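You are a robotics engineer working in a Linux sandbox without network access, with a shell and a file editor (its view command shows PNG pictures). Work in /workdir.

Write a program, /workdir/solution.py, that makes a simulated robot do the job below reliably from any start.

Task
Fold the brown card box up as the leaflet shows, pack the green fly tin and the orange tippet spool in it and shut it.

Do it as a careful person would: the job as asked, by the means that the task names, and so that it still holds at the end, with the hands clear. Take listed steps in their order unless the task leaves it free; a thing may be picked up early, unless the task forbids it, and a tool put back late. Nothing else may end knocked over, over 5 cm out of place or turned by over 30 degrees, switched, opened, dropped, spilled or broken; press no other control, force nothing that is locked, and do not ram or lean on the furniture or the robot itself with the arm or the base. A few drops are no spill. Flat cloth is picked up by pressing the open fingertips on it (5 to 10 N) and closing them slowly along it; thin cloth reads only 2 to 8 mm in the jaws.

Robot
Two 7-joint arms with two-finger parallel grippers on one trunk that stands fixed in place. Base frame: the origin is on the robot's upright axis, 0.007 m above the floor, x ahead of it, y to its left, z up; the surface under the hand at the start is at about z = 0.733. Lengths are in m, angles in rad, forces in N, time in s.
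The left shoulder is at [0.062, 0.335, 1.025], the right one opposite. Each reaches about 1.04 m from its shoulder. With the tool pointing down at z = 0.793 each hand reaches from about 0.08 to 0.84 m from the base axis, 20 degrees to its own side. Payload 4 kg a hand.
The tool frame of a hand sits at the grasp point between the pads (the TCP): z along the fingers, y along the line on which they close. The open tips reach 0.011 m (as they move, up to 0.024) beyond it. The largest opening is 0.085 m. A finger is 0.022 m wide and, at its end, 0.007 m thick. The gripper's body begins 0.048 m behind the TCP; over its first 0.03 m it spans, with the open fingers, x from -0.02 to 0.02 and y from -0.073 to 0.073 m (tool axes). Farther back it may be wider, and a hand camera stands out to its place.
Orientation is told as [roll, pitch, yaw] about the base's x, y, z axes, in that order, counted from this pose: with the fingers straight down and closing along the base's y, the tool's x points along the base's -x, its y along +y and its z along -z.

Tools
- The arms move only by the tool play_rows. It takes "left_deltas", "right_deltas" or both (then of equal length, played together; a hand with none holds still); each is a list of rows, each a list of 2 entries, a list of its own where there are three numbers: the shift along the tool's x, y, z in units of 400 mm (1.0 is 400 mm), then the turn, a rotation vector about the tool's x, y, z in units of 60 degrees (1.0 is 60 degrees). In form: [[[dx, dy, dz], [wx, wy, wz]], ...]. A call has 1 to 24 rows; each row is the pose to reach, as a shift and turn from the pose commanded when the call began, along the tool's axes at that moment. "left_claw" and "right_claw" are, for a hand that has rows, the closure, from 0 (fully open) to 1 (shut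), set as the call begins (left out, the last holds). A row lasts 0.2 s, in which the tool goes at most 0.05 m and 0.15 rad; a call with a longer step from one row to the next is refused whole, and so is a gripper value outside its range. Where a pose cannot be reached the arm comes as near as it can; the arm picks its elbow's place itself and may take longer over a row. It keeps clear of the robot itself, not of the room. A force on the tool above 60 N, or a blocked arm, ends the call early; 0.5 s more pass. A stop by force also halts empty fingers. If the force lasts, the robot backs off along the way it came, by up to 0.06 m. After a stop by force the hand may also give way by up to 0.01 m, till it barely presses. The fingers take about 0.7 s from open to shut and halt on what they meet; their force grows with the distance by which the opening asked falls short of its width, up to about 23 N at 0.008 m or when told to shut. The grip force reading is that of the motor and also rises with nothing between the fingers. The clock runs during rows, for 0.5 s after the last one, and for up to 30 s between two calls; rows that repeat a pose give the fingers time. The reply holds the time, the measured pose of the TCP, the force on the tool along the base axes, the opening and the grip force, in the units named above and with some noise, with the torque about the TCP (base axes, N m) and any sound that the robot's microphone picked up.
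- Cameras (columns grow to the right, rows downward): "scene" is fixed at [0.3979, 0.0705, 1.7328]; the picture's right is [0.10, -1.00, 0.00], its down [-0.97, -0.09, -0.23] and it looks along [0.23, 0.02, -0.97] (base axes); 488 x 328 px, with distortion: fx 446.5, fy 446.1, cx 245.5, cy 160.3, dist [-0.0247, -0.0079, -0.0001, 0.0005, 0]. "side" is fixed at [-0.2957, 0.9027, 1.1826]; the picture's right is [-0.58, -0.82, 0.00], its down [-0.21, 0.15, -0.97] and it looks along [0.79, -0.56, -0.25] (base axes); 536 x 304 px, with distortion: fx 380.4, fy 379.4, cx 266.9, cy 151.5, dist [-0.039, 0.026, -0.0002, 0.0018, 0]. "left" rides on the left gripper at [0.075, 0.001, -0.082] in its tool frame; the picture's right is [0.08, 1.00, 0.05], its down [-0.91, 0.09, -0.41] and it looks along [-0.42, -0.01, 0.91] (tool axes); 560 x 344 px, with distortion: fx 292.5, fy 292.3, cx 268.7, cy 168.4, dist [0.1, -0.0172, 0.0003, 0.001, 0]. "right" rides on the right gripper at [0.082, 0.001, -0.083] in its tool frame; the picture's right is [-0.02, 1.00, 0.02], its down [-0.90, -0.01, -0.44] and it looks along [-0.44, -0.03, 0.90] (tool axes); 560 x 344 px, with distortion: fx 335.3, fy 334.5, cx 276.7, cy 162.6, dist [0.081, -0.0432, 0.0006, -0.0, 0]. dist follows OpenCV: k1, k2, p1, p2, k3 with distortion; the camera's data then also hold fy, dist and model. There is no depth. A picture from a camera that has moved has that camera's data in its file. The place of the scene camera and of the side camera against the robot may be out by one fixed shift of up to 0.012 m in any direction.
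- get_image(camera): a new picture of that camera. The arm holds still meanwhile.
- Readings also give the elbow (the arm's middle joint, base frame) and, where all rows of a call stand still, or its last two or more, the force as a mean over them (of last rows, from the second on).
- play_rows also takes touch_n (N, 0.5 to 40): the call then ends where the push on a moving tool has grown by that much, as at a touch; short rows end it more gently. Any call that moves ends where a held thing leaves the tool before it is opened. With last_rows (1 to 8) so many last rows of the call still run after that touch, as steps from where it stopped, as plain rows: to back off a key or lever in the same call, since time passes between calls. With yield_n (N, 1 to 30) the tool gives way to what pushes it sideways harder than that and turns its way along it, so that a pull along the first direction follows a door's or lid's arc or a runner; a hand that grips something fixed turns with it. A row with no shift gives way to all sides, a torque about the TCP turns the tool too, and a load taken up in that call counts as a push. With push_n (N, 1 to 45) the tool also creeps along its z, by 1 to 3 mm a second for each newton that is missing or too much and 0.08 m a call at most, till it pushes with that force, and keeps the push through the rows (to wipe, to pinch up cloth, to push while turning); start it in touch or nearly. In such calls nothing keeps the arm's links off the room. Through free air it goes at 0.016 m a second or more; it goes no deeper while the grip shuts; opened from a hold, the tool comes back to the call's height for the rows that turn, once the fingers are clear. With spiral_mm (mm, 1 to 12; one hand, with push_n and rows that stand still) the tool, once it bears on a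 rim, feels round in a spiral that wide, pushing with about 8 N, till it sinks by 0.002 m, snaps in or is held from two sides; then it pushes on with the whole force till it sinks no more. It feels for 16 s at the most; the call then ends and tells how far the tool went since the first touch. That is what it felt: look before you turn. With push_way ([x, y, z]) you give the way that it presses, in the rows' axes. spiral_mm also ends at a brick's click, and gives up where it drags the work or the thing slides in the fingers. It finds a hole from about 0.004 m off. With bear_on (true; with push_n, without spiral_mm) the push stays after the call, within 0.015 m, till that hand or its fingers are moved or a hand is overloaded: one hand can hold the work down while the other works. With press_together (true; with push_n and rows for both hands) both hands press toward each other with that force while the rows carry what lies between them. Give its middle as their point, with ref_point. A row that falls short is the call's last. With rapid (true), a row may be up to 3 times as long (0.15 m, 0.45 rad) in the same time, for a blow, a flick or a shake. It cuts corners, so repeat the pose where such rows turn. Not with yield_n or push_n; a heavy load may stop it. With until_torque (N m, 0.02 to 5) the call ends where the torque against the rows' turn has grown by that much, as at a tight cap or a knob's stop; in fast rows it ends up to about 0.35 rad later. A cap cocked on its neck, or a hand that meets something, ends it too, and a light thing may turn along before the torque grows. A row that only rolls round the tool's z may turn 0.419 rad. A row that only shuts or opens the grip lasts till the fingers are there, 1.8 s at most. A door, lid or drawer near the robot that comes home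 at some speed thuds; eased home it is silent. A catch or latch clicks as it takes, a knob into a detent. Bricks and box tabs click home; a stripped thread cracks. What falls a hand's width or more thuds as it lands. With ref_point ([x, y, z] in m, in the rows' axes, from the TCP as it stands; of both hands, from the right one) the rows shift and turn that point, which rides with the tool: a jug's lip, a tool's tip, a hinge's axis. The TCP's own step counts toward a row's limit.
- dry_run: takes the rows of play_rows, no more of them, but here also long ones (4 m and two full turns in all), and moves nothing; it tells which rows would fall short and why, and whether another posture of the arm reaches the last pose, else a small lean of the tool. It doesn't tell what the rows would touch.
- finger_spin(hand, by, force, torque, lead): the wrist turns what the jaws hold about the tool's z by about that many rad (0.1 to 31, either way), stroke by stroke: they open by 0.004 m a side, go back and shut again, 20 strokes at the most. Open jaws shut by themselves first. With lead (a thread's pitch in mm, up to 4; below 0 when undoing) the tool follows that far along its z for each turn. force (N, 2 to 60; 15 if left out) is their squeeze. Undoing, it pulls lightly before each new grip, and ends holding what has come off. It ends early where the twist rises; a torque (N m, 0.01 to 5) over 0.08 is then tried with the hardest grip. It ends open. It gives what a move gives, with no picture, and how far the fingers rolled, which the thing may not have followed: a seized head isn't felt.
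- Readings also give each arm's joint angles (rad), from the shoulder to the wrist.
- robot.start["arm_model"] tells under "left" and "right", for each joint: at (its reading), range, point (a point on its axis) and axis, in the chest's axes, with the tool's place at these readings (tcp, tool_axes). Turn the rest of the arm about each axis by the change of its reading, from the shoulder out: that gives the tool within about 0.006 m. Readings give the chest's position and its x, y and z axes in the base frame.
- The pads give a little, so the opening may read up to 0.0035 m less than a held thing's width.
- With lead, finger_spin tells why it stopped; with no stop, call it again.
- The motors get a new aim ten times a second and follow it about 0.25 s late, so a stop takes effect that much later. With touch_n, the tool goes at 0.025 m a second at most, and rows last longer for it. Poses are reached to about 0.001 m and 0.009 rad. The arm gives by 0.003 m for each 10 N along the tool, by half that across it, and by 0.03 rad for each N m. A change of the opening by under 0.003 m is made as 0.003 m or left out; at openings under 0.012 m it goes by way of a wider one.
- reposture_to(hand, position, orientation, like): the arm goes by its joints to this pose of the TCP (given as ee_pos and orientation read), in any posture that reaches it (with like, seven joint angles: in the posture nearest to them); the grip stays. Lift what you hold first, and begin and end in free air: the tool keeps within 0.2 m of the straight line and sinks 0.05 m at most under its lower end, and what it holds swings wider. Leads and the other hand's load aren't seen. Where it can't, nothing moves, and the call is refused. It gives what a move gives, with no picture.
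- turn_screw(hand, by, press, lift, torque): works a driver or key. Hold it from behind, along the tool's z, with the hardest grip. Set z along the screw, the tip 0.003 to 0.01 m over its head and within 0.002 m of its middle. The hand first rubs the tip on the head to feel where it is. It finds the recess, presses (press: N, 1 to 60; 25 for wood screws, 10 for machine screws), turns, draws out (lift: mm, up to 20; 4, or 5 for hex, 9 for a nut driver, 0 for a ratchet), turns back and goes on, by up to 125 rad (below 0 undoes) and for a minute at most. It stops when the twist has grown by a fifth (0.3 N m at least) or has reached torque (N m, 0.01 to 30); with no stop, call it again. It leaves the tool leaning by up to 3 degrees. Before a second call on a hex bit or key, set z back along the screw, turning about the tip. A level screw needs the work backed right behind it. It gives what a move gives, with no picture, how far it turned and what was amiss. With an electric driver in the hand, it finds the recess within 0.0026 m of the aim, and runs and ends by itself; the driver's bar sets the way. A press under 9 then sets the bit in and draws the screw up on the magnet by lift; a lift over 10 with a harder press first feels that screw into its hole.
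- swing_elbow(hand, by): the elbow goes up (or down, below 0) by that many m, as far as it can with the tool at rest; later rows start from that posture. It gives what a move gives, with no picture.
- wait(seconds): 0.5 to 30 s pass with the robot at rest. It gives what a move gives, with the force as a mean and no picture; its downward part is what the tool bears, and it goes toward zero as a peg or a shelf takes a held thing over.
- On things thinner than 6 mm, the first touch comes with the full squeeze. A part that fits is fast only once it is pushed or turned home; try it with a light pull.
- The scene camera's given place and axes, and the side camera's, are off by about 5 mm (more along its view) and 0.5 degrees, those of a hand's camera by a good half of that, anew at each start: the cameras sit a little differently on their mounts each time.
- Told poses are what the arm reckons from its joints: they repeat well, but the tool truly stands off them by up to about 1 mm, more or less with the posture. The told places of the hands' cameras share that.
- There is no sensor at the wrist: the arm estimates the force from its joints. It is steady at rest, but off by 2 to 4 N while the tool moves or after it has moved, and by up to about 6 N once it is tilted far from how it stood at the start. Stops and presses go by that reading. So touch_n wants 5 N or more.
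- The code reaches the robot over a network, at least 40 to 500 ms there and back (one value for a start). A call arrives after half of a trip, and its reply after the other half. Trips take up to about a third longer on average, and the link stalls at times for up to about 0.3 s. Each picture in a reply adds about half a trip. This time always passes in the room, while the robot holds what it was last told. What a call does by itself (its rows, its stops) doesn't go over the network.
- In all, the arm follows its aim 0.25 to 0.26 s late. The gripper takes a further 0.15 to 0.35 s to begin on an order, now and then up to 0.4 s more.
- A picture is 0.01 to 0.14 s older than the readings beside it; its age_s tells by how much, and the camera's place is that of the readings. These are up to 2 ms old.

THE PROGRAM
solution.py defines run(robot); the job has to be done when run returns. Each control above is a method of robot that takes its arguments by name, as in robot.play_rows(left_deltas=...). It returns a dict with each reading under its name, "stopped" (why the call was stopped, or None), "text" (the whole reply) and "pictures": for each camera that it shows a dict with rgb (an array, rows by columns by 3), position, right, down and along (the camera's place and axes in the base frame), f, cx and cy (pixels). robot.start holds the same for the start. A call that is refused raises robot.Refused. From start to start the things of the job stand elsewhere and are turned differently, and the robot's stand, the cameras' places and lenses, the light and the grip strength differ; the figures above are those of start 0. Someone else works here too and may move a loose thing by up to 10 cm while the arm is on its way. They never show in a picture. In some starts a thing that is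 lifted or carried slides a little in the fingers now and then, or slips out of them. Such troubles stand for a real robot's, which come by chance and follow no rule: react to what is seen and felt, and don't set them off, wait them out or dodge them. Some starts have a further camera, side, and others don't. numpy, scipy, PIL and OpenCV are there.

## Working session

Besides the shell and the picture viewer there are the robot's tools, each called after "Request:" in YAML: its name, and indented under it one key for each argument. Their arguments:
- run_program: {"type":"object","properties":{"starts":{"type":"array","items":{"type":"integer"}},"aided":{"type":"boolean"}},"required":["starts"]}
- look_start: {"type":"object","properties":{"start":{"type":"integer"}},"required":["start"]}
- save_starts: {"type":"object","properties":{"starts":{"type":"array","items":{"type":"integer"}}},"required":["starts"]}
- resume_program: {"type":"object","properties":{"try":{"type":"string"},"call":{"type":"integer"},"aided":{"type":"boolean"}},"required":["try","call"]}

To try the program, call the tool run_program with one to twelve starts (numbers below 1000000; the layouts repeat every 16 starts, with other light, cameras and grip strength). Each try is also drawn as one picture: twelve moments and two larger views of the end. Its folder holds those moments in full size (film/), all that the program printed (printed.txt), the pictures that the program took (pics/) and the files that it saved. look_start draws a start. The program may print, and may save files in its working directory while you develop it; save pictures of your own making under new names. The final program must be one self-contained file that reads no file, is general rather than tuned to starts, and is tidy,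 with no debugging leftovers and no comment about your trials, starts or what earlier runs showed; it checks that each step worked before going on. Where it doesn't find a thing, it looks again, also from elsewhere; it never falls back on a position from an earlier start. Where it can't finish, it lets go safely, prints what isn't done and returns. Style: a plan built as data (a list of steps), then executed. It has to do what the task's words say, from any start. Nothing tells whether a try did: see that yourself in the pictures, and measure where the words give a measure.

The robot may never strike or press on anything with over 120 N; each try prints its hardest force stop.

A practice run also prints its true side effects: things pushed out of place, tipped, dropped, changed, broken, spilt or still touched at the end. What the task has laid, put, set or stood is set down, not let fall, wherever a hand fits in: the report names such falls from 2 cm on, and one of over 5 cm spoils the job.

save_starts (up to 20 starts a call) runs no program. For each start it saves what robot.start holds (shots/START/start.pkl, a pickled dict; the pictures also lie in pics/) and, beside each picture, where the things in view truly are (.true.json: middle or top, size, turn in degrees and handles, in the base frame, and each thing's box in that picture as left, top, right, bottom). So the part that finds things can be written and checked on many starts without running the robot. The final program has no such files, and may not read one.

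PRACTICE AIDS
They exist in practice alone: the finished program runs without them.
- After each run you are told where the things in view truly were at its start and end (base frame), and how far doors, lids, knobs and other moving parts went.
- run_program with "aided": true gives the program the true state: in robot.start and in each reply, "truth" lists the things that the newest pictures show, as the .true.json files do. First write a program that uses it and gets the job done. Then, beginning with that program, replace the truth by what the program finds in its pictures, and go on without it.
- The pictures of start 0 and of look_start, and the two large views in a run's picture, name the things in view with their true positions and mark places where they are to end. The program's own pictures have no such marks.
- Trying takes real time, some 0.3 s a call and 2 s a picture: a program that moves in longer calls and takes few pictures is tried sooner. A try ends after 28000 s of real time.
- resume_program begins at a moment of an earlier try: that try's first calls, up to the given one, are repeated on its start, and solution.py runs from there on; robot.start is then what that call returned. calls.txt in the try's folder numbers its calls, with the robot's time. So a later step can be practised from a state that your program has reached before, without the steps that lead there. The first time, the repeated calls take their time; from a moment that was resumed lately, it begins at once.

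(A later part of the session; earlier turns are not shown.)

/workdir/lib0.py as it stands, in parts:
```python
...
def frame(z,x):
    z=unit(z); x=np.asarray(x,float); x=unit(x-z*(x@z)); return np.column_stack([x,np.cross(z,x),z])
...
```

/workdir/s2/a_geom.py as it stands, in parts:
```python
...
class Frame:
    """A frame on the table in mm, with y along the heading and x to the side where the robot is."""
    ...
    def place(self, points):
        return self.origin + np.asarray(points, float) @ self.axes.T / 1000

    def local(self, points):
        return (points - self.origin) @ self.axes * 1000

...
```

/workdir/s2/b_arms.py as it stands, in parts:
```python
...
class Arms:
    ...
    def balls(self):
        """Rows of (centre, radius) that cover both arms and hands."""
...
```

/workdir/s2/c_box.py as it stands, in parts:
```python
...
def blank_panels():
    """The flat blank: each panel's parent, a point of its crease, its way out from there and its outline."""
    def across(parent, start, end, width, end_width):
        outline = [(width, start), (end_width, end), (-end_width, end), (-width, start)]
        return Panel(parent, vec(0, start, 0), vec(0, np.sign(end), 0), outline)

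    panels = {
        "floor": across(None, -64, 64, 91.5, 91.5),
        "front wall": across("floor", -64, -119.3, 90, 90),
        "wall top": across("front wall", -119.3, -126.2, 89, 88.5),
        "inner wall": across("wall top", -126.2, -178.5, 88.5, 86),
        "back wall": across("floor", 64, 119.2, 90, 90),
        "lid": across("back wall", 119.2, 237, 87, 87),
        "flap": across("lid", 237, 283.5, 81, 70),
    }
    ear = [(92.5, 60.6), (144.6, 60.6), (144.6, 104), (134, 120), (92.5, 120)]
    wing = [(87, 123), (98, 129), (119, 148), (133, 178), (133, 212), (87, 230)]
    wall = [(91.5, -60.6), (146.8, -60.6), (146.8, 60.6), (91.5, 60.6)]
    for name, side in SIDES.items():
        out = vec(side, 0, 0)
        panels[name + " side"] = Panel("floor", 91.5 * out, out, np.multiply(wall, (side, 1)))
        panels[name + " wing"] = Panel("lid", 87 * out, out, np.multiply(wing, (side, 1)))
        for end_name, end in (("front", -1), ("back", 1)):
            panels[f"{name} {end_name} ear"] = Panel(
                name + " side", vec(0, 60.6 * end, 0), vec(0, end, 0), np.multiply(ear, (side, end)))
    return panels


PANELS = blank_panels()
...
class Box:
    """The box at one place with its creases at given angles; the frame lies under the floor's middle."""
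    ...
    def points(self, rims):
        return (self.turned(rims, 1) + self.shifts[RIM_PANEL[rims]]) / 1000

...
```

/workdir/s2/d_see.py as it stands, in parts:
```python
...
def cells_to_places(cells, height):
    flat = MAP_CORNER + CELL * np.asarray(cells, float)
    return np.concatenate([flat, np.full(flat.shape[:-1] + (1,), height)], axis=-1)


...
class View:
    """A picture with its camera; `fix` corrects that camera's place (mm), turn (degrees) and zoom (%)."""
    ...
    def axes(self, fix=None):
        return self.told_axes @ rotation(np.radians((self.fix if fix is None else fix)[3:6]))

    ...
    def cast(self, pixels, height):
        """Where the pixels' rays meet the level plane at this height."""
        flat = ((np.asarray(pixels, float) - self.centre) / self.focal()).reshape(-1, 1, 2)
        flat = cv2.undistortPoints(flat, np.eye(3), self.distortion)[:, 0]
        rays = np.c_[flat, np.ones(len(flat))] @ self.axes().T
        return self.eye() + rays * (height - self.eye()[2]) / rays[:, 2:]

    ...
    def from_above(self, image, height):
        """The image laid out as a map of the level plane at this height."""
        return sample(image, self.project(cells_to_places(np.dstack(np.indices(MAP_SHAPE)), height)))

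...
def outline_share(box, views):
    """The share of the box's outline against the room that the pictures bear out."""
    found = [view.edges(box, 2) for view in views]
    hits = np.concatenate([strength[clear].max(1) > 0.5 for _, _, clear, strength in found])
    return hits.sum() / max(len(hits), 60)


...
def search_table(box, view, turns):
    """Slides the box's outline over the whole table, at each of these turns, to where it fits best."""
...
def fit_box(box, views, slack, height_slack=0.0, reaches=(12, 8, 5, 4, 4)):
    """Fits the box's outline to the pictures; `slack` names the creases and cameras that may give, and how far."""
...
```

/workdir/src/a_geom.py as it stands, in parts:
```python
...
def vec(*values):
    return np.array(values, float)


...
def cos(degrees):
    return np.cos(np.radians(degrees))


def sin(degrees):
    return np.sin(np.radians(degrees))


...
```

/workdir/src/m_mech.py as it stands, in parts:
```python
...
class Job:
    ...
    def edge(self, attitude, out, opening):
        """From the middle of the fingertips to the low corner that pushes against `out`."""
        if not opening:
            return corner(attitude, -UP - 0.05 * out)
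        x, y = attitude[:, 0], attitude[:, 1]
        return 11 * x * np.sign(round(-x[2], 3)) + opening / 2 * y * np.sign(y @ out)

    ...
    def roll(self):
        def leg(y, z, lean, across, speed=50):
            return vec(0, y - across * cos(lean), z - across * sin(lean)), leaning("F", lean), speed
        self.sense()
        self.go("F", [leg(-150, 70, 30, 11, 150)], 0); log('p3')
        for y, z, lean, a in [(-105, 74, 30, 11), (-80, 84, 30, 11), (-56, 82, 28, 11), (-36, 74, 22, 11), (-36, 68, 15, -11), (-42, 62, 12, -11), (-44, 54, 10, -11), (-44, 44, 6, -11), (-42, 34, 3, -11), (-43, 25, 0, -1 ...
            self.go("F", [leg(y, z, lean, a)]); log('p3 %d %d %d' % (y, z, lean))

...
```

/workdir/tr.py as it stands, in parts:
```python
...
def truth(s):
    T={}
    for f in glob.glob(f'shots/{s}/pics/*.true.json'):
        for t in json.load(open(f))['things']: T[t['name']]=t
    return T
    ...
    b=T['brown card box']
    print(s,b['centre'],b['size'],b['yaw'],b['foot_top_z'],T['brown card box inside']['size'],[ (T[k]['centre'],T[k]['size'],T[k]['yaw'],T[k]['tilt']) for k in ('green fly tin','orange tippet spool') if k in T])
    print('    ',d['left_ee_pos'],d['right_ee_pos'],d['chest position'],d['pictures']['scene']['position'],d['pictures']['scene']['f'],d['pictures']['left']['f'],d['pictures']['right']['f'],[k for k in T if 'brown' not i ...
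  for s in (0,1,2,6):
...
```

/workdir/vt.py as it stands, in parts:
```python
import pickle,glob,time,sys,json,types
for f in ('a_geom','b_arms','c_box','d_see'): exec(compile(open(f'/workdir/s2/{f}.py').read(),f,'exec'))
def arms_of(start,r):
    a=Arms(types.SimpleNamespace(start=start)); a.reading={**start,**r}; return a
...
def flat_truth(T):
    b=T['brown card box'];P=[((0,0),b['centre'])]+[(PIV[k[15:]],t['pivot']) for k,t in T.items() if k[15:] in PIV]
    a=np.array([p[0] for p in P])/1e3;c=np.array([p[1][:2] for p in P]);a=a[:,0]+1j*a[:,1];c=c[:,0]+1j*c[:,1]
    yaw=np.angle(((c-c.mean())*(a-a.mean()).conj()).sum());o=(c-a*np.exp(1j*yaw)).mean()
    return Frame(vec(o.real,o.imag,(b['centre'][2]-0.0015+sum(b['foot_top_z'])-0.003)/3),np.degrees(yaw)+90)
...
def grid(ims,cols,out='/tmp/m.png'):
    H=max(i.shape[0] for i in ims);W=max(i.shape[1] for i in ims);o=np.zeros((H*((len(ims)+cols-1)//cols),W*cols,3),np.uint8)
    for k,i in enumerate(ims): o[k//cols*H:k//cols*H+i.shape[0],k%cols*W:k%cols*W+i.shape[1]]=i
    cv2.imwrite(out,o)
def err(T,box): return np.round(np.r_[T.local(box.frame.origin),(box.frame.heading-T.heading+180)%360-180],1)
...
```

View /tmp/m.png

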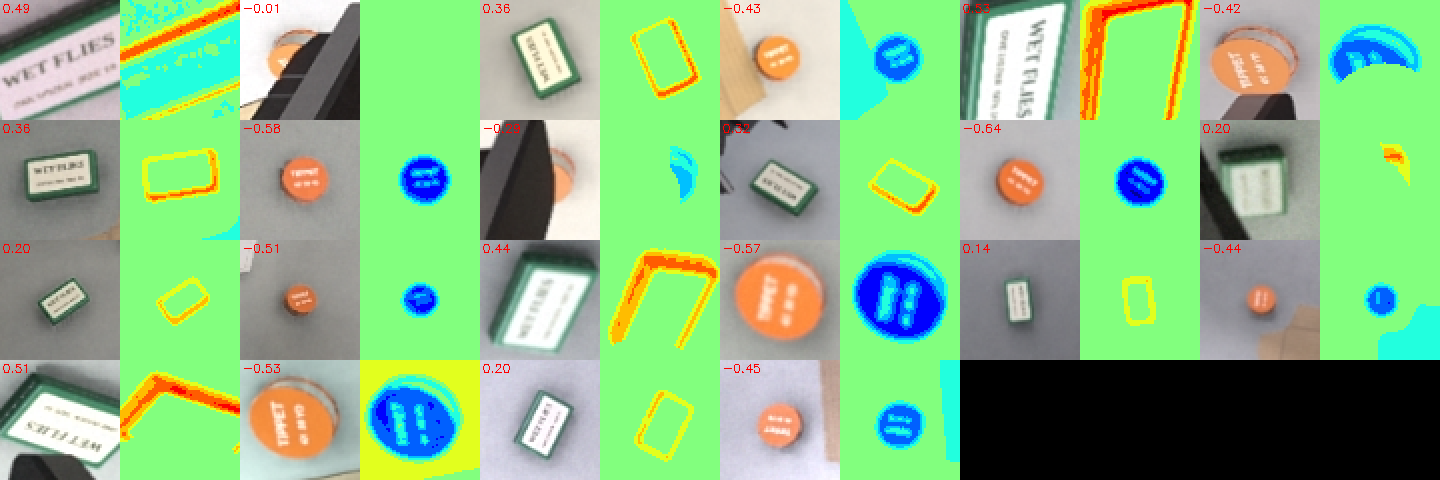

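```bash
cd /workdir && sed -i 's/119.2, 237, 87, 87)/119.2, 237.3, 87.5, 87.5)/; s/"lid", 237, 283.5/"lid", 237.3, 283.5/' s2/c_box.py && cat > s2/e_table.py <<'E'


# ---------------------------------------------------------------- the table and the things on it

Kind = namedtuple("Kind", "hue length width round")
Sighting = namedtuple("Sighting", "middle way length width")
THINGS = {"tin": Kind(1, 80, 50, False), "spool": Kind(-1, 53, 53, True)}
THING_HEIGHT = 16.0


def footprint(view, blob, kind, level):
    """The thing that has this blob as its picture when it stands on that level, if shape and size fit."""
    top, foot = (1000 * view.cast(blob, level + height / 1000)[:, :2].astype(np.float32)
                 for height in (THING_HEIGHT, 2))
    area, shape = (cv2.contourArea(top), top) if kind.round else cv2.intersectConvexConvex(
        cv2.convexHull(top), cv2.convexHull(foot))
    if area < 1000:
        return None
    middle, sides, angle = cv2.minAreaRect(shape)
    length, width = max(sides), min(sides)
    angle += 90 * (sides[0] < sides[1])
    full = np.pi * cv2.minEnclosingCircle(shape)[1] ** 2 if kind.round else length * width
    if area < 0.84 * full or abs(length - kind.length) > 13 or abs(width - kind.width) > 10:
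        return None
    return Sighting(vec(*np.divide(middle, 1000), level), vec(cos(angle), sin(angle), 0), length, width)


def find_thing(view, name, level):
    """The blob of the thing's colour, shape and size that stays so over the most colour thresholds."""
    kind, found = THINGS[name], []
    hue = np.nan_to_num(kind.hue * view.tones[..., 2], nan=-1)
    for threshold in np.arange(0.2 if kind.round else -0.1, 0.6, 0.02):
        mask = (hue > threshold).astype(np.uint8)
        if kind.round:
            mask = cv2.medianBlur(mask, 5)
        for blob in cv2.findContours(mask, cv2.RETR_LIST, cv2.CHAIN_APPROX_SIMPLE)[0]:
            if len(blob) > 10 and cv2.contourArea(blob, oriented=True) < -10:
                found.append(footprint(view, cv2.convexHull(blob)[:, 0], kind, level))
    found = [sighting for sighting in found if sighting]
    groups = [[other for other in found if np.linalg.norm(other.middle - one.middle) < 0.008] for one in found]
    group = max(groups, key=len, default=[])
    return group[len(group) // 2] if len(group) > 2 else None


def table_edge(view, height):
    """A frame on the line where the grey table top ends toward the robot."""
    warmth = cv2.blur(view.from_above(view.tones[..., 0], height), (3, 3))
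    step = np.clip(np.nan_to_num(np.roll(warmth, 2, 0) - np.roll(warmth, -2, 0)), -0.15, 0.15)
    step = np.pad(step, ((200, 200), (0, 0)))
    middle = MAP_SHAPE[1] // 2
    rows, columns, slants = np.arange(30, 190), np.arange(-170, 171), np.arange(-35, 35, 0.5)
    scores = np.array([step[200 + rows[:, None] - np.round(columns * tan(slant)).astype(int), middle + columns].sum(1)
                       for slant in slants])
    slant, row = np.unravel_index(scores.argmax(), scores.shape)
    return Frame(cells_to_places((rows[row], middle), height), 90 + slants[slant])


def clutter(view, box, edge, sightings):
    """Places on the table where anything shows but the plain top, the box and the things to pack."""
    height = box.frame.origin[2]
    tones = cv2.GaussianBlur(view.from_above(view.tones, height), (0, 0), 0.8)
    contrast = np.nan_to_num(np.linalg.norm(np.dstack(np.gradient(tones, axis=(0, 1))), axis=2))
    _, labels, stats, _ = cv2.connectedComponentsWithStats((contrast > 0.022).astype(np.uint8))
    marked = (labels > 0) & (stats[labels, cv2.CC_STAT_AREA] > 100)
    places = cells_to_places(2 * np.argwhere(marked[::2, ::2]), height)
    places = places[edge.local(places)[:, 0] < -20]
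    keep = blank_distance(box.frame.local(places)) > 14
    for sighting in sightings:
        keep &= np.linalg.norm(places - sighting.middle, axis=1) > 0.0005 * sighting.length + 0.03
    return places[keep]


def distance_table():
    """Distances from the flat blank in mm, over a grid of 2 mm around its floor's middle."""
    free = np.ones((501, 501), np.uint8)
    for panel in PANELS.values():
        cv2.fillConvexPoly(free, np.round(np.fliplr(panel.outline) / 2 + 250).astype(np.int32), 0)
    return 2 * cv2.distanceTransform(free, cv2.DIST_L2, 5)


DISTANCES = distance_table()


def blank_distance(points):
    cells = np.clip(np.round(points[..., :2] / 2 + 250).astype(int), 0, 500)
    return DISTANCES[cells[..., 0], cells[..., 1]]


def hands_for(frame):
    """Which hand works at which end of the box."""
    return dict(zip((FRONT, BACK), ("left", "right") if frame.axes[1, 1] < 0 else ("right", "left")))


def drag_path(start, goal, detour, count=12):
    """Frames from start to goal, bowed toward the robot by `detour` (m)."""
    turn = (goal.heading - start.heading + 180) % 360 - 180
    return [Frame(start.origin + share * (goal.origin - start.origin) - vec(detour * sin(180 * share), 0, 0),
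                  start.heading + share * turn) for share in np.linspace(0, 1, count + 1)]


FRONT, BACK = -1, 1
FARTHEST_WRISTS = {FRONT: [(-160, -180, 0), (-25, 85, 0)], BACK: [(-150, 95, 0), (-146, 320, 0)]}


def work_path(frame, edge, obstacles, sightings, shoulders):
    """The way to the best place for folding: on the table, in easy reach and with room for the hands."""
    middles = np.array([sighting.middle for sighting in sightings]).reshape(-1, 3)
    radii = np.array([np.hypot(sighting.length, sighting.length - sighting.width) / 2 for sighting in sightings])

    def room(place):
        return blank_distance(place.local(obstacles)).min(initial=100), blank_distance(place.local(middles)) - radii

    def place_cost(goal):
        stretch = max(np.linalg.norm((goal.place(FARTHEST_WRISTS[end]) - shoulders[hand])[:, :2], axis=1).max()
                      for end, hand in hands_for(goal).items()) * 1000
        overhang = edge.local(goal.place([(145, -60, 0), (145, 60, 0), (135, 230, 0)]))[:, 0].max()
        clear, gaps = room(goal)
        excess = vec(stretch - 670, stretch - 708, overhang, overhang - 45, 70 - clear, 38 - clear)
        return (np.maximum(excess, 0) @ vec(0.7, 10, 1, 10, 0.7, 10) + 40 * (gaps < 45).sum()
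                + 100 * np.linalg.norm(goal.origin - frame.origin) + 0.5 * abs(goal.heading % 180 - 90))

    def path_cost(path):
        clear, gaps = map(np.array, zip(*map(room, path)))
        pushed = (gaps.min(0) < np.minimum(gaps[0] - 3, 8)) & (gaps[-1] >= 45)
        return place_cost(path[-1]) + 20 * max(min(clear[0], 20) - clear.min(), 0) + 40 * pushed.sum()

    along = edge.heading + 180 * (frame.axes[1, 1] < 0)
    goals = [Frame(edge.place((-inset, side, 0)), along + turn)
             for inset in range(95, 190, 10) for side in range(-160, 200, 15) for turn in range(-15, 16, 3)]
    goals.sort(key=place_cost)
    return min((drag_path(frame, goal, detour) for goal in goals[:150] for detour in (0, 0.02, 0.04)), key=path_cost)
E
sed -i "s/'d_see'):/'d_see','e_table'):/" vt.py
cat > /tmp/t4.py <<'E'
from vt import *
import tr,os
ims=[]
for n in list(range(18))+[33,1002]:
    d=pickle.load(open(f'shots/{n}/start.pkl','rb'));TT=tr.truth(n);T=flat_truth(TT);pic=d['pictures']['scene'];A=arms_of(d,{})
    if os.path.exists(f'runs/039_start{n}'):
        s=pickle.load(open(f'runs/039_start{n}/P.pkl','rb'))['S'][2];pic=s['pic'];A=arms_of(d,s['r'])
    v=View('scene',pic,np.zeros(7),A.balls());t=time.time()
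    b=fit_box(search_table(Box(Frame(vec(.55,0,.74),0),{}),v,range(0,360,3)),[v],{})
    S={k:find_thing(v,k,.74) for k in THINGS};E=table_edge(v,.74);SS=[s for s in S.values() if s]
    e=[None if not s else (np.round((s.middle-TT[k]['centre'])[:2]*1e3).tolist(),round(s.length-1e3*TT[k]['size'][0])) for s,k in zip(S.values(),('green fly tin','orange tippet spool'))]
    SS=[Sighting(vec(*TT[k]['centre'][:2],.74),0,*np.array(TT[k]['size'][:2])*1e3) for k in ('green fly tin','orange tippet spool')]
    O=clutter(v,b,E,SS);path=work_path(b.frame,E,O,SS,{h:m.points[1] for h,m in A.model.items()});g=path[-1]
    st=max(np.linalg.norm((g.place(FARTHEST_WRISTS[e_]) - A.model[h].points[1])[:, :2], axis=1).max() for e_,h in hands_for(g).items())
    print(n,err(T,b)[[0,1,3]],'%.2f'%outline_share(b,[v]),*e,'edge %.3f %.0f'%(E.origin[0],E.heading-90),'goal',g.origin[:2],g.heading%180-90,'inset %.0f'%-E.local(g.origin)[0],'clear %.0f'%blank_distance(g.local(O)).min(),'st %.3f'%st,[int(blank_distance(g.local(s.middle))-s.length/2) for s in SS],'%.1fs'%(time.time()-t))
    im=np.nan_to_num(v.from_above(np.float32(pic['rgb'][...,::-1]),.74)).astype(np.uint8)
    px=lambda p:np.round((p[...,:2]-MAP_CORNER)/CELL).astype(np.int32)[...,::-1].copy()
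    for p in px(O): im[p[1],p[0]]=(0,0,255)
    for P in PANELS.values(): cv2.polylines(im,[px(g.place([(*q,0) for q in P.outline]))],True,(255,0,0))
    cv2.polylines(im,[px(E.place([(0,-600,0),(0,600,0)]))],False,(0,255,0))
    im=im[30:300,80:540][::-1,::-1].copy();cv2.putText(im,str(n),(2,14),0,.5,(0,255,255));ims.append(im)
grid(ims[:16],4)
E
python3 - < /tmp/t4.py
```

```text
0 [-3.3 -0.5  0.2] 0.96 ([3.0, -7.0], -4) ([-2.0, 10.0], 0) edge 0.190 -35 goal [ 0.25 -0.24] -20.0 inset 185 clear 8 st 0.685 [288, 262] 1.4s
1 [-6.8 -0.7 -0.4] 0.88 ([10.0, 2.0], 2) ([2.0, -2.0], 0) edge 0.190 -35 goal [0.45 0.05] -23.0 inset 185 clear 0 st 0.646 [136, 166] 1.5s
2 [-1.3 -1.9  0.4] 0.92 None None edge 0.190 -35 goal [0.45 0.05] -20.0 inset 185 clear 0 st 0.626 [239, 63] 1.5s
3 [ 1.4 -1.  -0.1] 1.00 None None edge 0.214 -17 goal [0.42 0.05] -2.0 inset 185 clear 0 st 0.586 [152, 230] 1.4s
4 [-12.8  -2.5   0. ] 0.97 None None edge 0.373 12 goal [0.45 0.14] 17.5 inset 105 clear 37 st 0.710 [119, 52] 1.3s
5 [-4.8  2.3 -0.5] 0.99 ([6.0, -3.0], 7) ([0.0, -5.0], 0) edge 0.346 -8 goal [ 0.48 -0.09] -11.5 inset 145 clear 78 st 0.674 [177, 45] 1.5s
6 [   4.1   21.3 -166.9] 1.00 ([-5.0, 18.0], 3) ([-8.0, 25.0], 0) edge 0.190 -35 goal [ 0.2 -0.2] -20.0 inset 125 clear 40 st 0.640 [306, 340] 1.5s
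7 [-2.9 -7.2 -0.2] 1.00 None None edge 0.190 -35 goal [0.45 0.05] -20.0 inset 185 clear 0 st 0.625 [125, 175] 1.4s
8 [10.1 -6.7 -0. ] 0.99 None None edge 0.358 -8 goal [ 0.51 -0.05] 7.0 inset 155 clear 66 st 0.669 [124, 46] 1.4s
9 [-3.6  0.9  0.2] 0.96 ([4.0, 2.0], 4) ([5.0, 1.0], -2) edge 0.352 -5 goal [ 0.45 -0.08] -5.0 inset 105 clear 46 st 0.646 [175, 47] 1.3s
10 [-6.8  1.8 -0.2] 0.90 None None edge 0.301 -0 goal [0.49 0.08] -0.5 inset 185 clear 0 st 0.658 [114, 121] 1.4s
11 [-1.4  6.6  0.2] 0.96 ([-2.0, -11.0], -4) ([-2.0, -3.0], 0) edge 0.190 -35 goal [ 0.18 -0.19] -32.0 inset 105 clear 26 st 0.619 [287, 288] 1.5s
12 [2.2 2.3 0. ] 0.94 ([-5.0, -7.0], 2) ([-4.0, 3.0], 1) edge 0.346 10 goal [0.45 0.18] 6.5 inset 135 clear 69 st 0.699 [190, 46] 1.4s
13 [9.3 2.7 0.2] 0.90 None None edge 0.385 -4 goal [0.53 0.07] -6.5 inset 145 clear 86 st 0.679 [86, 53] 1.3s
14 [ 0.8 22.2  0.1] 0.99 ([4.0, -26.0], 1) ([3.0, -22.0], -5) edge 0.403 4 goal [0.52 0.13] -2.5 inset 125 clear 62 st 0.708 [132, 78] 1.4s
15 [-3.4 -2.3  0. ] 0.96 ([2.0, -2.0], 3) ([4.0, 3.0], 2) edge 0.478 -11 goal [ 0.58 -0.03] 1.0 inset 105 clear 76 st 0.708 [35, 165] 1.5s
16 [-9.4 -8.3  0.2] 0.96 ([4.0, 12.0], 2) ([4.0, 12.0], -2) edge 0.472 9 goal [ 0.58 -0.04] 6.0 inset 105 clear 70 st 0.719 [276, -16] 1.3s
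17 [-7.3  4.5 -0.4] 0.84 ([9.0, 4.0], 4) None edge 0.403 2 goal [0.55 0.01] 2.0 inset 145 clear 74 st 0.676 [124, 66] 1.4s
33 [ 4.4 -0.3 -0.1] 0.83 ([-3.0, -0.0], 5) ([-7.0, -5.0], 1) edge 0.394 4 goal [ 0.54 -0.  ] 3.5 inset 145 clear 78 st 0.671 [140, 58] 1.5s
1002 [-11.5   0.1   0.3] 0.94 None None edge 0.190 -35 goal [0.45 0.05] -20.0 inset 185 clear 0 st 0.628 [170, 173] 1.6s
```

View /tmp/m.png

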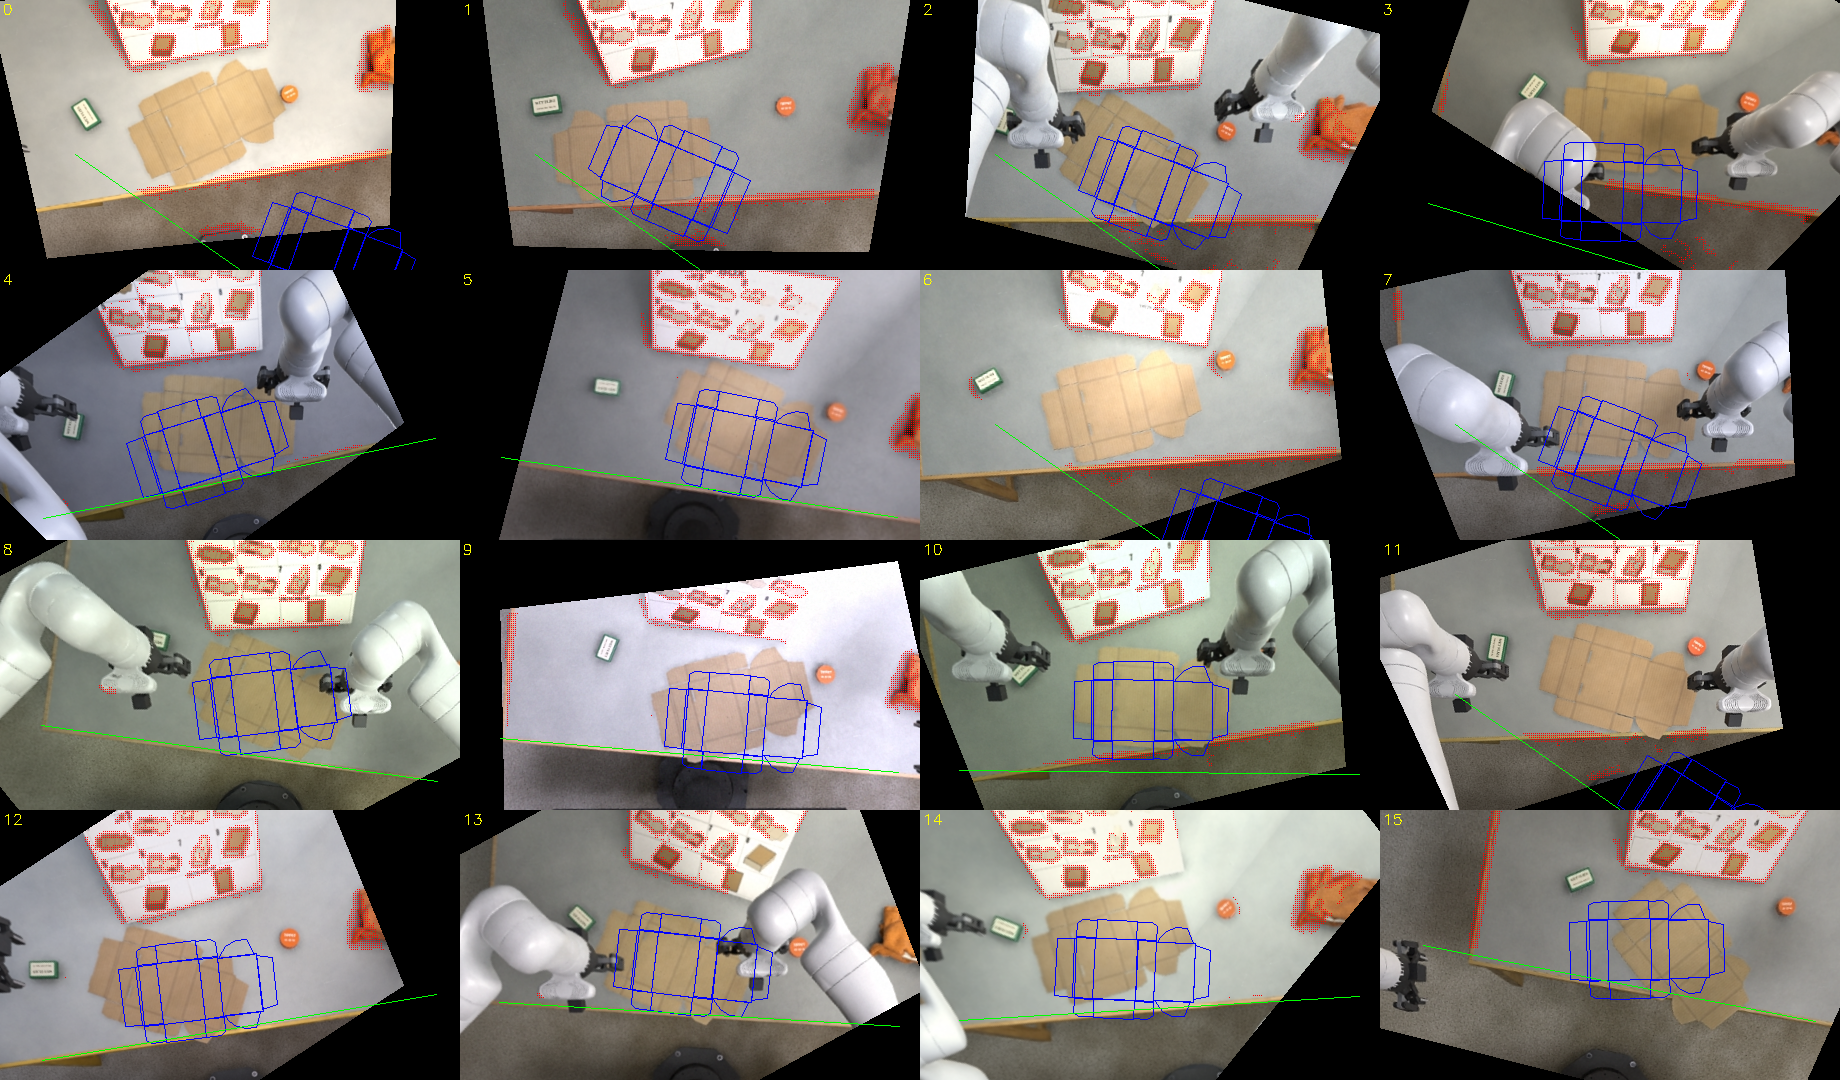

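```bash
cd /workdir && python3 - <<'E'
s=open('s2/e_table.py').read()
s=s.replace("cv2.blur(view.from_above(view.tones[..., 0], height), (3, 3))","view.from_above(view.tones[..., 0], height)")
s=s.replace("{FRONT: [(-160, -180, 0), (-25, 85, 0)], BACK: [(-150, 95, 0), (-146, 320, 0)]}","{FRONT: [(-130, -180, 0), (-25, 85, 0)], BACK: [(-133, 130, 0), (-146, 320, 0)]}")
s=s.replace("40 * (gaps < 45)","25 * (gaps < 45)").replace("40 * pushed","25 * pushed").replace("range(95, 190, 10)","range(100, 180, 10)")
open('s2/e_table.py','w').write(s)
E
python3 - < /tmp/t4.py | sed 's/.*edge/edge/' | cat -n | head -16; for r in 024 025 028; do echo == $r; cut -c1-170 runs/${r}_start10/log.txt | sed 's/box.*\][0-9]* //' | head -42; done
```

```text
     1	edge 0.475 10 goal [ 0.59 -0.01] 6.5 inset 110 clear 85 st 0.709 [244, -25] 1.3s
     2	edge 0.403 2 goal [0.55 0.01] 5.5 inset 150 clear 68 st 0.666 [125, 69] 1.4s
     3	edge 0.340 0 goal [0.49 0.15] 0.0 inset 150 clear 76 st 0.669 [102, 50] 1.3s
     4	edge 0.445 -8 goal [ 0.59 -0.  ] -2.5 inset 140 clear 68 st 0.691 [59, 81] 1.3s
     5	edge 0.379 13 goal [0.49 0.12] 7.0 inset 140 clear 76 st 0.677 [148, 47] 1.2s
     6	edge 0.346 -8 goal [ 0.49 -0.08] -11.5 inset 150 clear 63 st 0.663 [163, 51] 1.4s
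     7	edge 0.427 3 goal [0.54 0.13] 0.0 inset 120 clear 73 st 0.700 [152, 105] 1.4s
     8	edge 0.409 2 goal [0.55 0.07] -1.5 inset 140 clear 56 st 0.675 [54, 65] 1.3s
     9	edge 0.358 -8 goal [ 0.5  -0.04] 4.5 inset 150 clear 69 st 0.663 [124, 46] 1.4s
    10	edge 0.355 -6 goal [ 0.5 -0.1] -2.5 inset 150 clear 64 st 0.693 [177, 4] 1.2s
    11	edge 0.376 8 goal [0.51 0.03] 8.5 inset 140 clear 70 st 0.655 [155, 51] 1.2s
    12	edge 0.421 2 goal [0.54 0.07] -1.0 inset 120 clear 78 st 0.668 [98, 45] 1.3s
    13	edge 0.343 10 goal [0.46 0.18] 6.5 inset 140 clear 67 st 0.669 [188, 47] 1.3s
    14	edge 0.385 -4 goal [0.54 0.07] -0.5 inset 150 clear 74 st 0.669 [77, 56] 1.2s
    15	edge 0.412 6 goal [0.53 0.11] 2.5 inset 130 clear 81 st 0.689 [152, 51] 1.3s
    16	edge 0.472 -10 goal [ 0.57 -0.04] -10.0 inset 100 clear 92 st 0.703 [54, 168] 1.4s
== 024
#134 260s -68 20: F[-0.2 -47.5 20.5]f[-1 12 -1] B[-1.2 39.6 5.7]f[-0 -1 25] FW=90 IW=121 LBE=88 LFE=90 LS=88 RBE=88 RFE=90 RS=88 WT=56 
#135 261s -68 16: F[-0.1 -47.7 20.4]f[1 12 6] B[-1.4 39.5 5.9]f[-0 -2 24]  
#136 262s -68 12: F[-0.1 -47.7 20.1]f[3 12 13] B[-1.4 39.5 5.9]f[-0 -2 24] IW=120 WT=58 
#137 262s -68 8: F[-0.6 -47.0 17.6]f[3 11 16] B[-1.5 39.5 5.9]f[-1 -2 24] IW=118 WT=59 
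#138 263s -68 4: F[-0.1 -47.3 8.1]f[0 12 9] B[-1.4 38.9 5.9]f[0 -3 25]  
#139 264s -68 0: F[-0.4 -47.1 5.4]f[0 12 9] B[-1.4 38.9 5.9]f[-0 -3 25]  
#140 265s -68 -4: F[-0.3 -47.4 2.7]f[1 11 13] B[-1.4 38.9 5.9]f[-0 -3 24] IW=119 
#141 266s -60 18: F[1.6 -47.2 16.9]f[2 2 -2] B[-1.3 38.4 5.8]f[-0 -3 24] IW=120 WT=54 
#142 267s -40 25: F[-0.3 -29.8 25.5]f[0 -0 3] B[-1.4 38.5 5.8]f[-0 -3 25] FW=88 IW=102 WT=46 
#143 270s -40 100: F[-0.4 -29.3 100.1]f[1 -1 -0] B[-1.4 38.7 5.8]f[-0 -3 25] FW=52 IW=70 LFE=87 LS=87 RFE=88 WT=32 
#144 273s -130 100: F[-0.2 -118.9 104.3]f[2 -2 1] B[-1.5 39.0 5.8]f[-0 -2 26]  
== 025
#104 223s relaxed: F[-0.6 -97.7 73.0]f[-2 3 -5]w3 B[0.3 -15.2 5.5]f[-2 -0 28] FW=60 IW=9 LBE=88 LFE=88 LS=85 RBE=88 RFE=88 RS=85 WT=10 
#105 225s open: F[-0.2 -98.1 75.7]f[-0 -0 -1]w46 B[0.3 -15.2 5.5]f[-2 -1 28] FW=50 IW=7 
#106 228s off: F[0.1 -176.1 115.4]f[1 -2 0]w46 B[0.3 -15.2 5.5]f[-2 -0 28] FW=44 WT=9 
#109 233s bear: F[-0.6 -175.7 115.4]f[2 -1 0]w46 B[-0.2 42.6 5.6]f[3 3 28]  
#109 233s hold: F[-0.6 -175.7 115.4]f[2 -1 0]w46 B[-0.2 42.6 5.6]f[3 3 28]  
#110 234s p3: F[0.1 -160.4 64.8]f[1 -2 0] B[0.3 42.9 5.6]f[3 3 27]  
#111 236s p3 -105 74 30: F[-0.2 -114.8 68.5]f[2 -1 1] B[0.2 42.8 5.6]f[3 3 27] FW=56 
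#112 237s p3 -80 84 30: F[-0.1 -90.1 78.3]f[2 -3 -1] B[0.1 42.8 5.6]f[3 3 27] FW=74 
#113 238s p3 -56 82 28: F[-0.7 -66.7 77.1]f[1 -2 2] B[-0.0 42.8 5.6]f[3 3 27] FW=90 LFE=90 RFE=90 WT=12 
#114 240s p3 -36 74 22: F[-1.1 -48.9 71.6]f[1 -6 3] B[-0.0 42.9 5.6]f[2 2 27] FW=92 IW=17 LFE=108 RFE=110 WT=38 
#115 241s p3 -36 68 15: F[-0.4 -26.5 72.2]f[-0 -6 2] B[-0.1 42.9 5.6]f[2 3 27] LFE=105 RFE=107 WT=53 
#116 242s p3 -42 62 12: F[-0.3 -29.1 67.0]f[2 1 7] B[-0.1 42.9 5.6]f[2 3 27] FW=88 LFE=93 RFE=93 WT=64 
#117 242s p3 -44 54 10: F[-0.3 -31.1 60.2]f[4 0 8] B[-0.2 42.9 5.6]f[2 3 26] FW=84 IW=20 LFE=90 LS=87 RFE=89 RS=87 WT=79 
#118 243s p3 -44 44 6: F[-0.5 -30.3 51.3]f[3 1 10] B[-0.3 42.9 5.6]f[2 2 26] FW=86 IW=26 LS=90 RS=90 WT=90 
#119 244s p3 -42 34 3: F[-1.0 -28.4 38.8]f[1 0 7] B[-0.3 42.9 5.6]f[2 3 27] FW=88 IW=39 WT=97 
#120 245s p3 -43 25 0: F[-0.5 -29.6 27.8]f[1 1 3] B[-0.3 42.7 5.7]f[2 3 26] IW=53 
#121 246s p3 -49 20 -3: F[-0.5 -33.6 22.2]f[1 2 5] B[-0.3 42.7 5.7]f[2 2 27] IW=63 
#122 247s p3 -56 20 -3: F[-0.4 -35.1 23.0]f[0 12 3] B[-0.5 41.7 5.7]f[1 1 27]  
#123 248s p3 -62 20 -3: F[-0.5 -37.3 23.7]f[1 13 4] B[-0.9 39.9 6.0]f[1 -2 25] IW=64 
#124 248s p3 -68 20 -3: F[-0.6 -41.3 24.7]f[-1 19 5] B[-1.0 37.6 5.8]f[-1 -6 23] WT=96 
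#125 249s p3 -74 20 -3: F[-0.5 -45.0 26.0]f[-0 19 7] B[-0.9 36.2 5.8]f[-1 -8 22] IW=65 
#126 250s p3 -50 20 -3: F[-0.0 -38.8 19.8]f[0 1 2] B[-1.0 36.2 5.8]f[-0 -7 22] IW=59 
   !! hands 7 mm apart at [-14 36 125] in call 127
#127 251s p3 -40 25 -3: F[-0.5 -29.5 24.7]f[1 -0 1] B[-1.0 36.5 5.8]f[-0 -7 23] IW=51 WT=90 
#128 254s p3 -40 100 0: F[-0.0 -29.0 100.3]f[1 -1 -0] B[-1.2 36.9 5.7]f[-0 -6 23] FW=50 IW=34 LFE=88 LS=87 RFE=88 RS=88 WT=55 
#129 257s p3 -130 100 20: F[0.1 -119.0 103.7]f[2 -1 0] B[-1.2 37.3 5.7]f[0 -5 24]  
== 028
#121 246s bear: F[-0.6 -29.5 27.6]f[0 2 2] B[-0.2 42.7 5.5]f[3 3 36] FW=89 IW=54 LBE=88 LFE=90 LS=90 RBE=88 RFE=90 RS=90 WT=97 
#122 247s p -39 12: F[-0.1 -26.1 12.6]f[1 0 2] B[-0.3 42.7 5.5]f[3 3 36] IW=59 
#123 248s p -36 5: F[0.2 -25.1 4.5]f[-0 3 1] B[-0.3 42.6 5.5]f[3 2 36] IW=60 
#124 249s p -46 5: F[0.3 -28.3 3.6]f[-1 9 -2] B[-0.4 42.5 5.5]f[3 2 36] IW=64 WT=96 
#125 250s p -54 6: F[0.5 -35.6 5.1]f[0 11 -4] B[-0.7 40.5 5.7]f[2 -4 36] IW=84 WT=83 
#126 251s p -60 7: F[0.8 -40.4 6.7]f[0 13 -3] B[-0.7 40.3 5.8]f[1 -7 34] IW=97 WT=74 
#127 252s p -66 9: F[0.7 -49.0 7.1]f[-0 9 -3] B[-0.7 40.1 5.8]f[-0 -11 33] FW=90 IW=109 WT=71 
#128 253s p -70 9: F[0.6 -49.0 7.1]f[-0 14 -3] B[-0.8 40.1 5.9]f[-1 -15 32]  
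#129 254s p -74 9: F[0.6 -49.1 7.0]f[0 18 -4] B[-0.8 40.2 5.9]f[-2 -16 32] IW=108 WT=72 
#130 256s p -55 9: F[0.5 -44.1 7.3]f[-2 -1 0] B[-0.9 42.6 5.6]f[-1 -12 33] IW=102 WT=77 
#131 257s p -45 12: F[0.2 -34.4 11.2]f[-1 -1 -1] B[-1.0 42.8 5.6]f[-1 -12 33]  
#132 259s p -40 40: F[-0.5 -29.3 39.3]f[1 -0 0] B[-0.9 43.3 5.7]f[-1 -11 34]  
#133 261s p -45 70: F[-0.0 -35.0 70.6]f[1 -1 0] B[-0.9 43.6 5.7]f[-0 -10 34]  
#134 262s bear: F[-0.1 -34.7 70.2]f[1 -1 -0] B[-1.0 43.8 5.6]f[0 -3 28] IW=101 WT=78 
#135 263s bear: F[-0.2 -34.6 70.3]f[1 -1 -0] B[-1.0 43.8 5.5]f[-0 0 27]  
#137 265s .: F[-0.5 -50.6 59.5]f[2 0 4] B[-1.0 43.8 5.5]f[-0 -0 27] IW=98 WT=81  heard: click, click
#137 265s z 58: F[-0.5 -50.6 59.5]f[2 0 4] B[-1.0 43.8 5.5]f[-0 -0 27]   heard: click, click
#138 266s z 54: F[-0.5 -50.2 59.4]f[4 -1 9] B[-1.0 43.8 5.5]f[-1 -0 27]  
#139 268s z 50: F[-0.3 -49.9 58.8]f[7 -0 17] B[-1.1 43.8 5.5]f[-1 -0 27] IW=96 WT=83 
#140 269s z 46: F[-0.5 -49.7 58.5]f[9 -1 23] B[-1.1 43.8 5.5]f[-1 -0 27] IW=92 WT=87 
#141 270s z 42: F[-0.5 -49.4 58.2]f[11 -1 30] B[-1.2 43.8 5.5]f[-1 -1 26] IW=89 WT=90 
#142 271s z 38: F[-0.5 -49.3 58.1]f[12 -2 37] B[-1.2 43.8 5.5]f[-1 -1 26]  
#143 272s z 34: F[-0.6 -49.2 57.9]f[15 -3 44] B[-1.2 43.9 5.5]f[-2 -1 26] IW=85 WT=94 
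#144 277s w: F[-0.9 -49.1 57.9]f[15 -3 44] B[-1.3 43.9 5.5]f[-2 -1 26]  
#145 279s up: F[-0.5 -50.0 99.7]f[1 -2 -0] B[-1.4 43.9 5.5]f[-0 -0 27]  
#148 283s end: F[-0.5 -150.2 109.5]f[1 -1 -0] B[0.2 120.3 109.6]f[-3 2 -1]  
```

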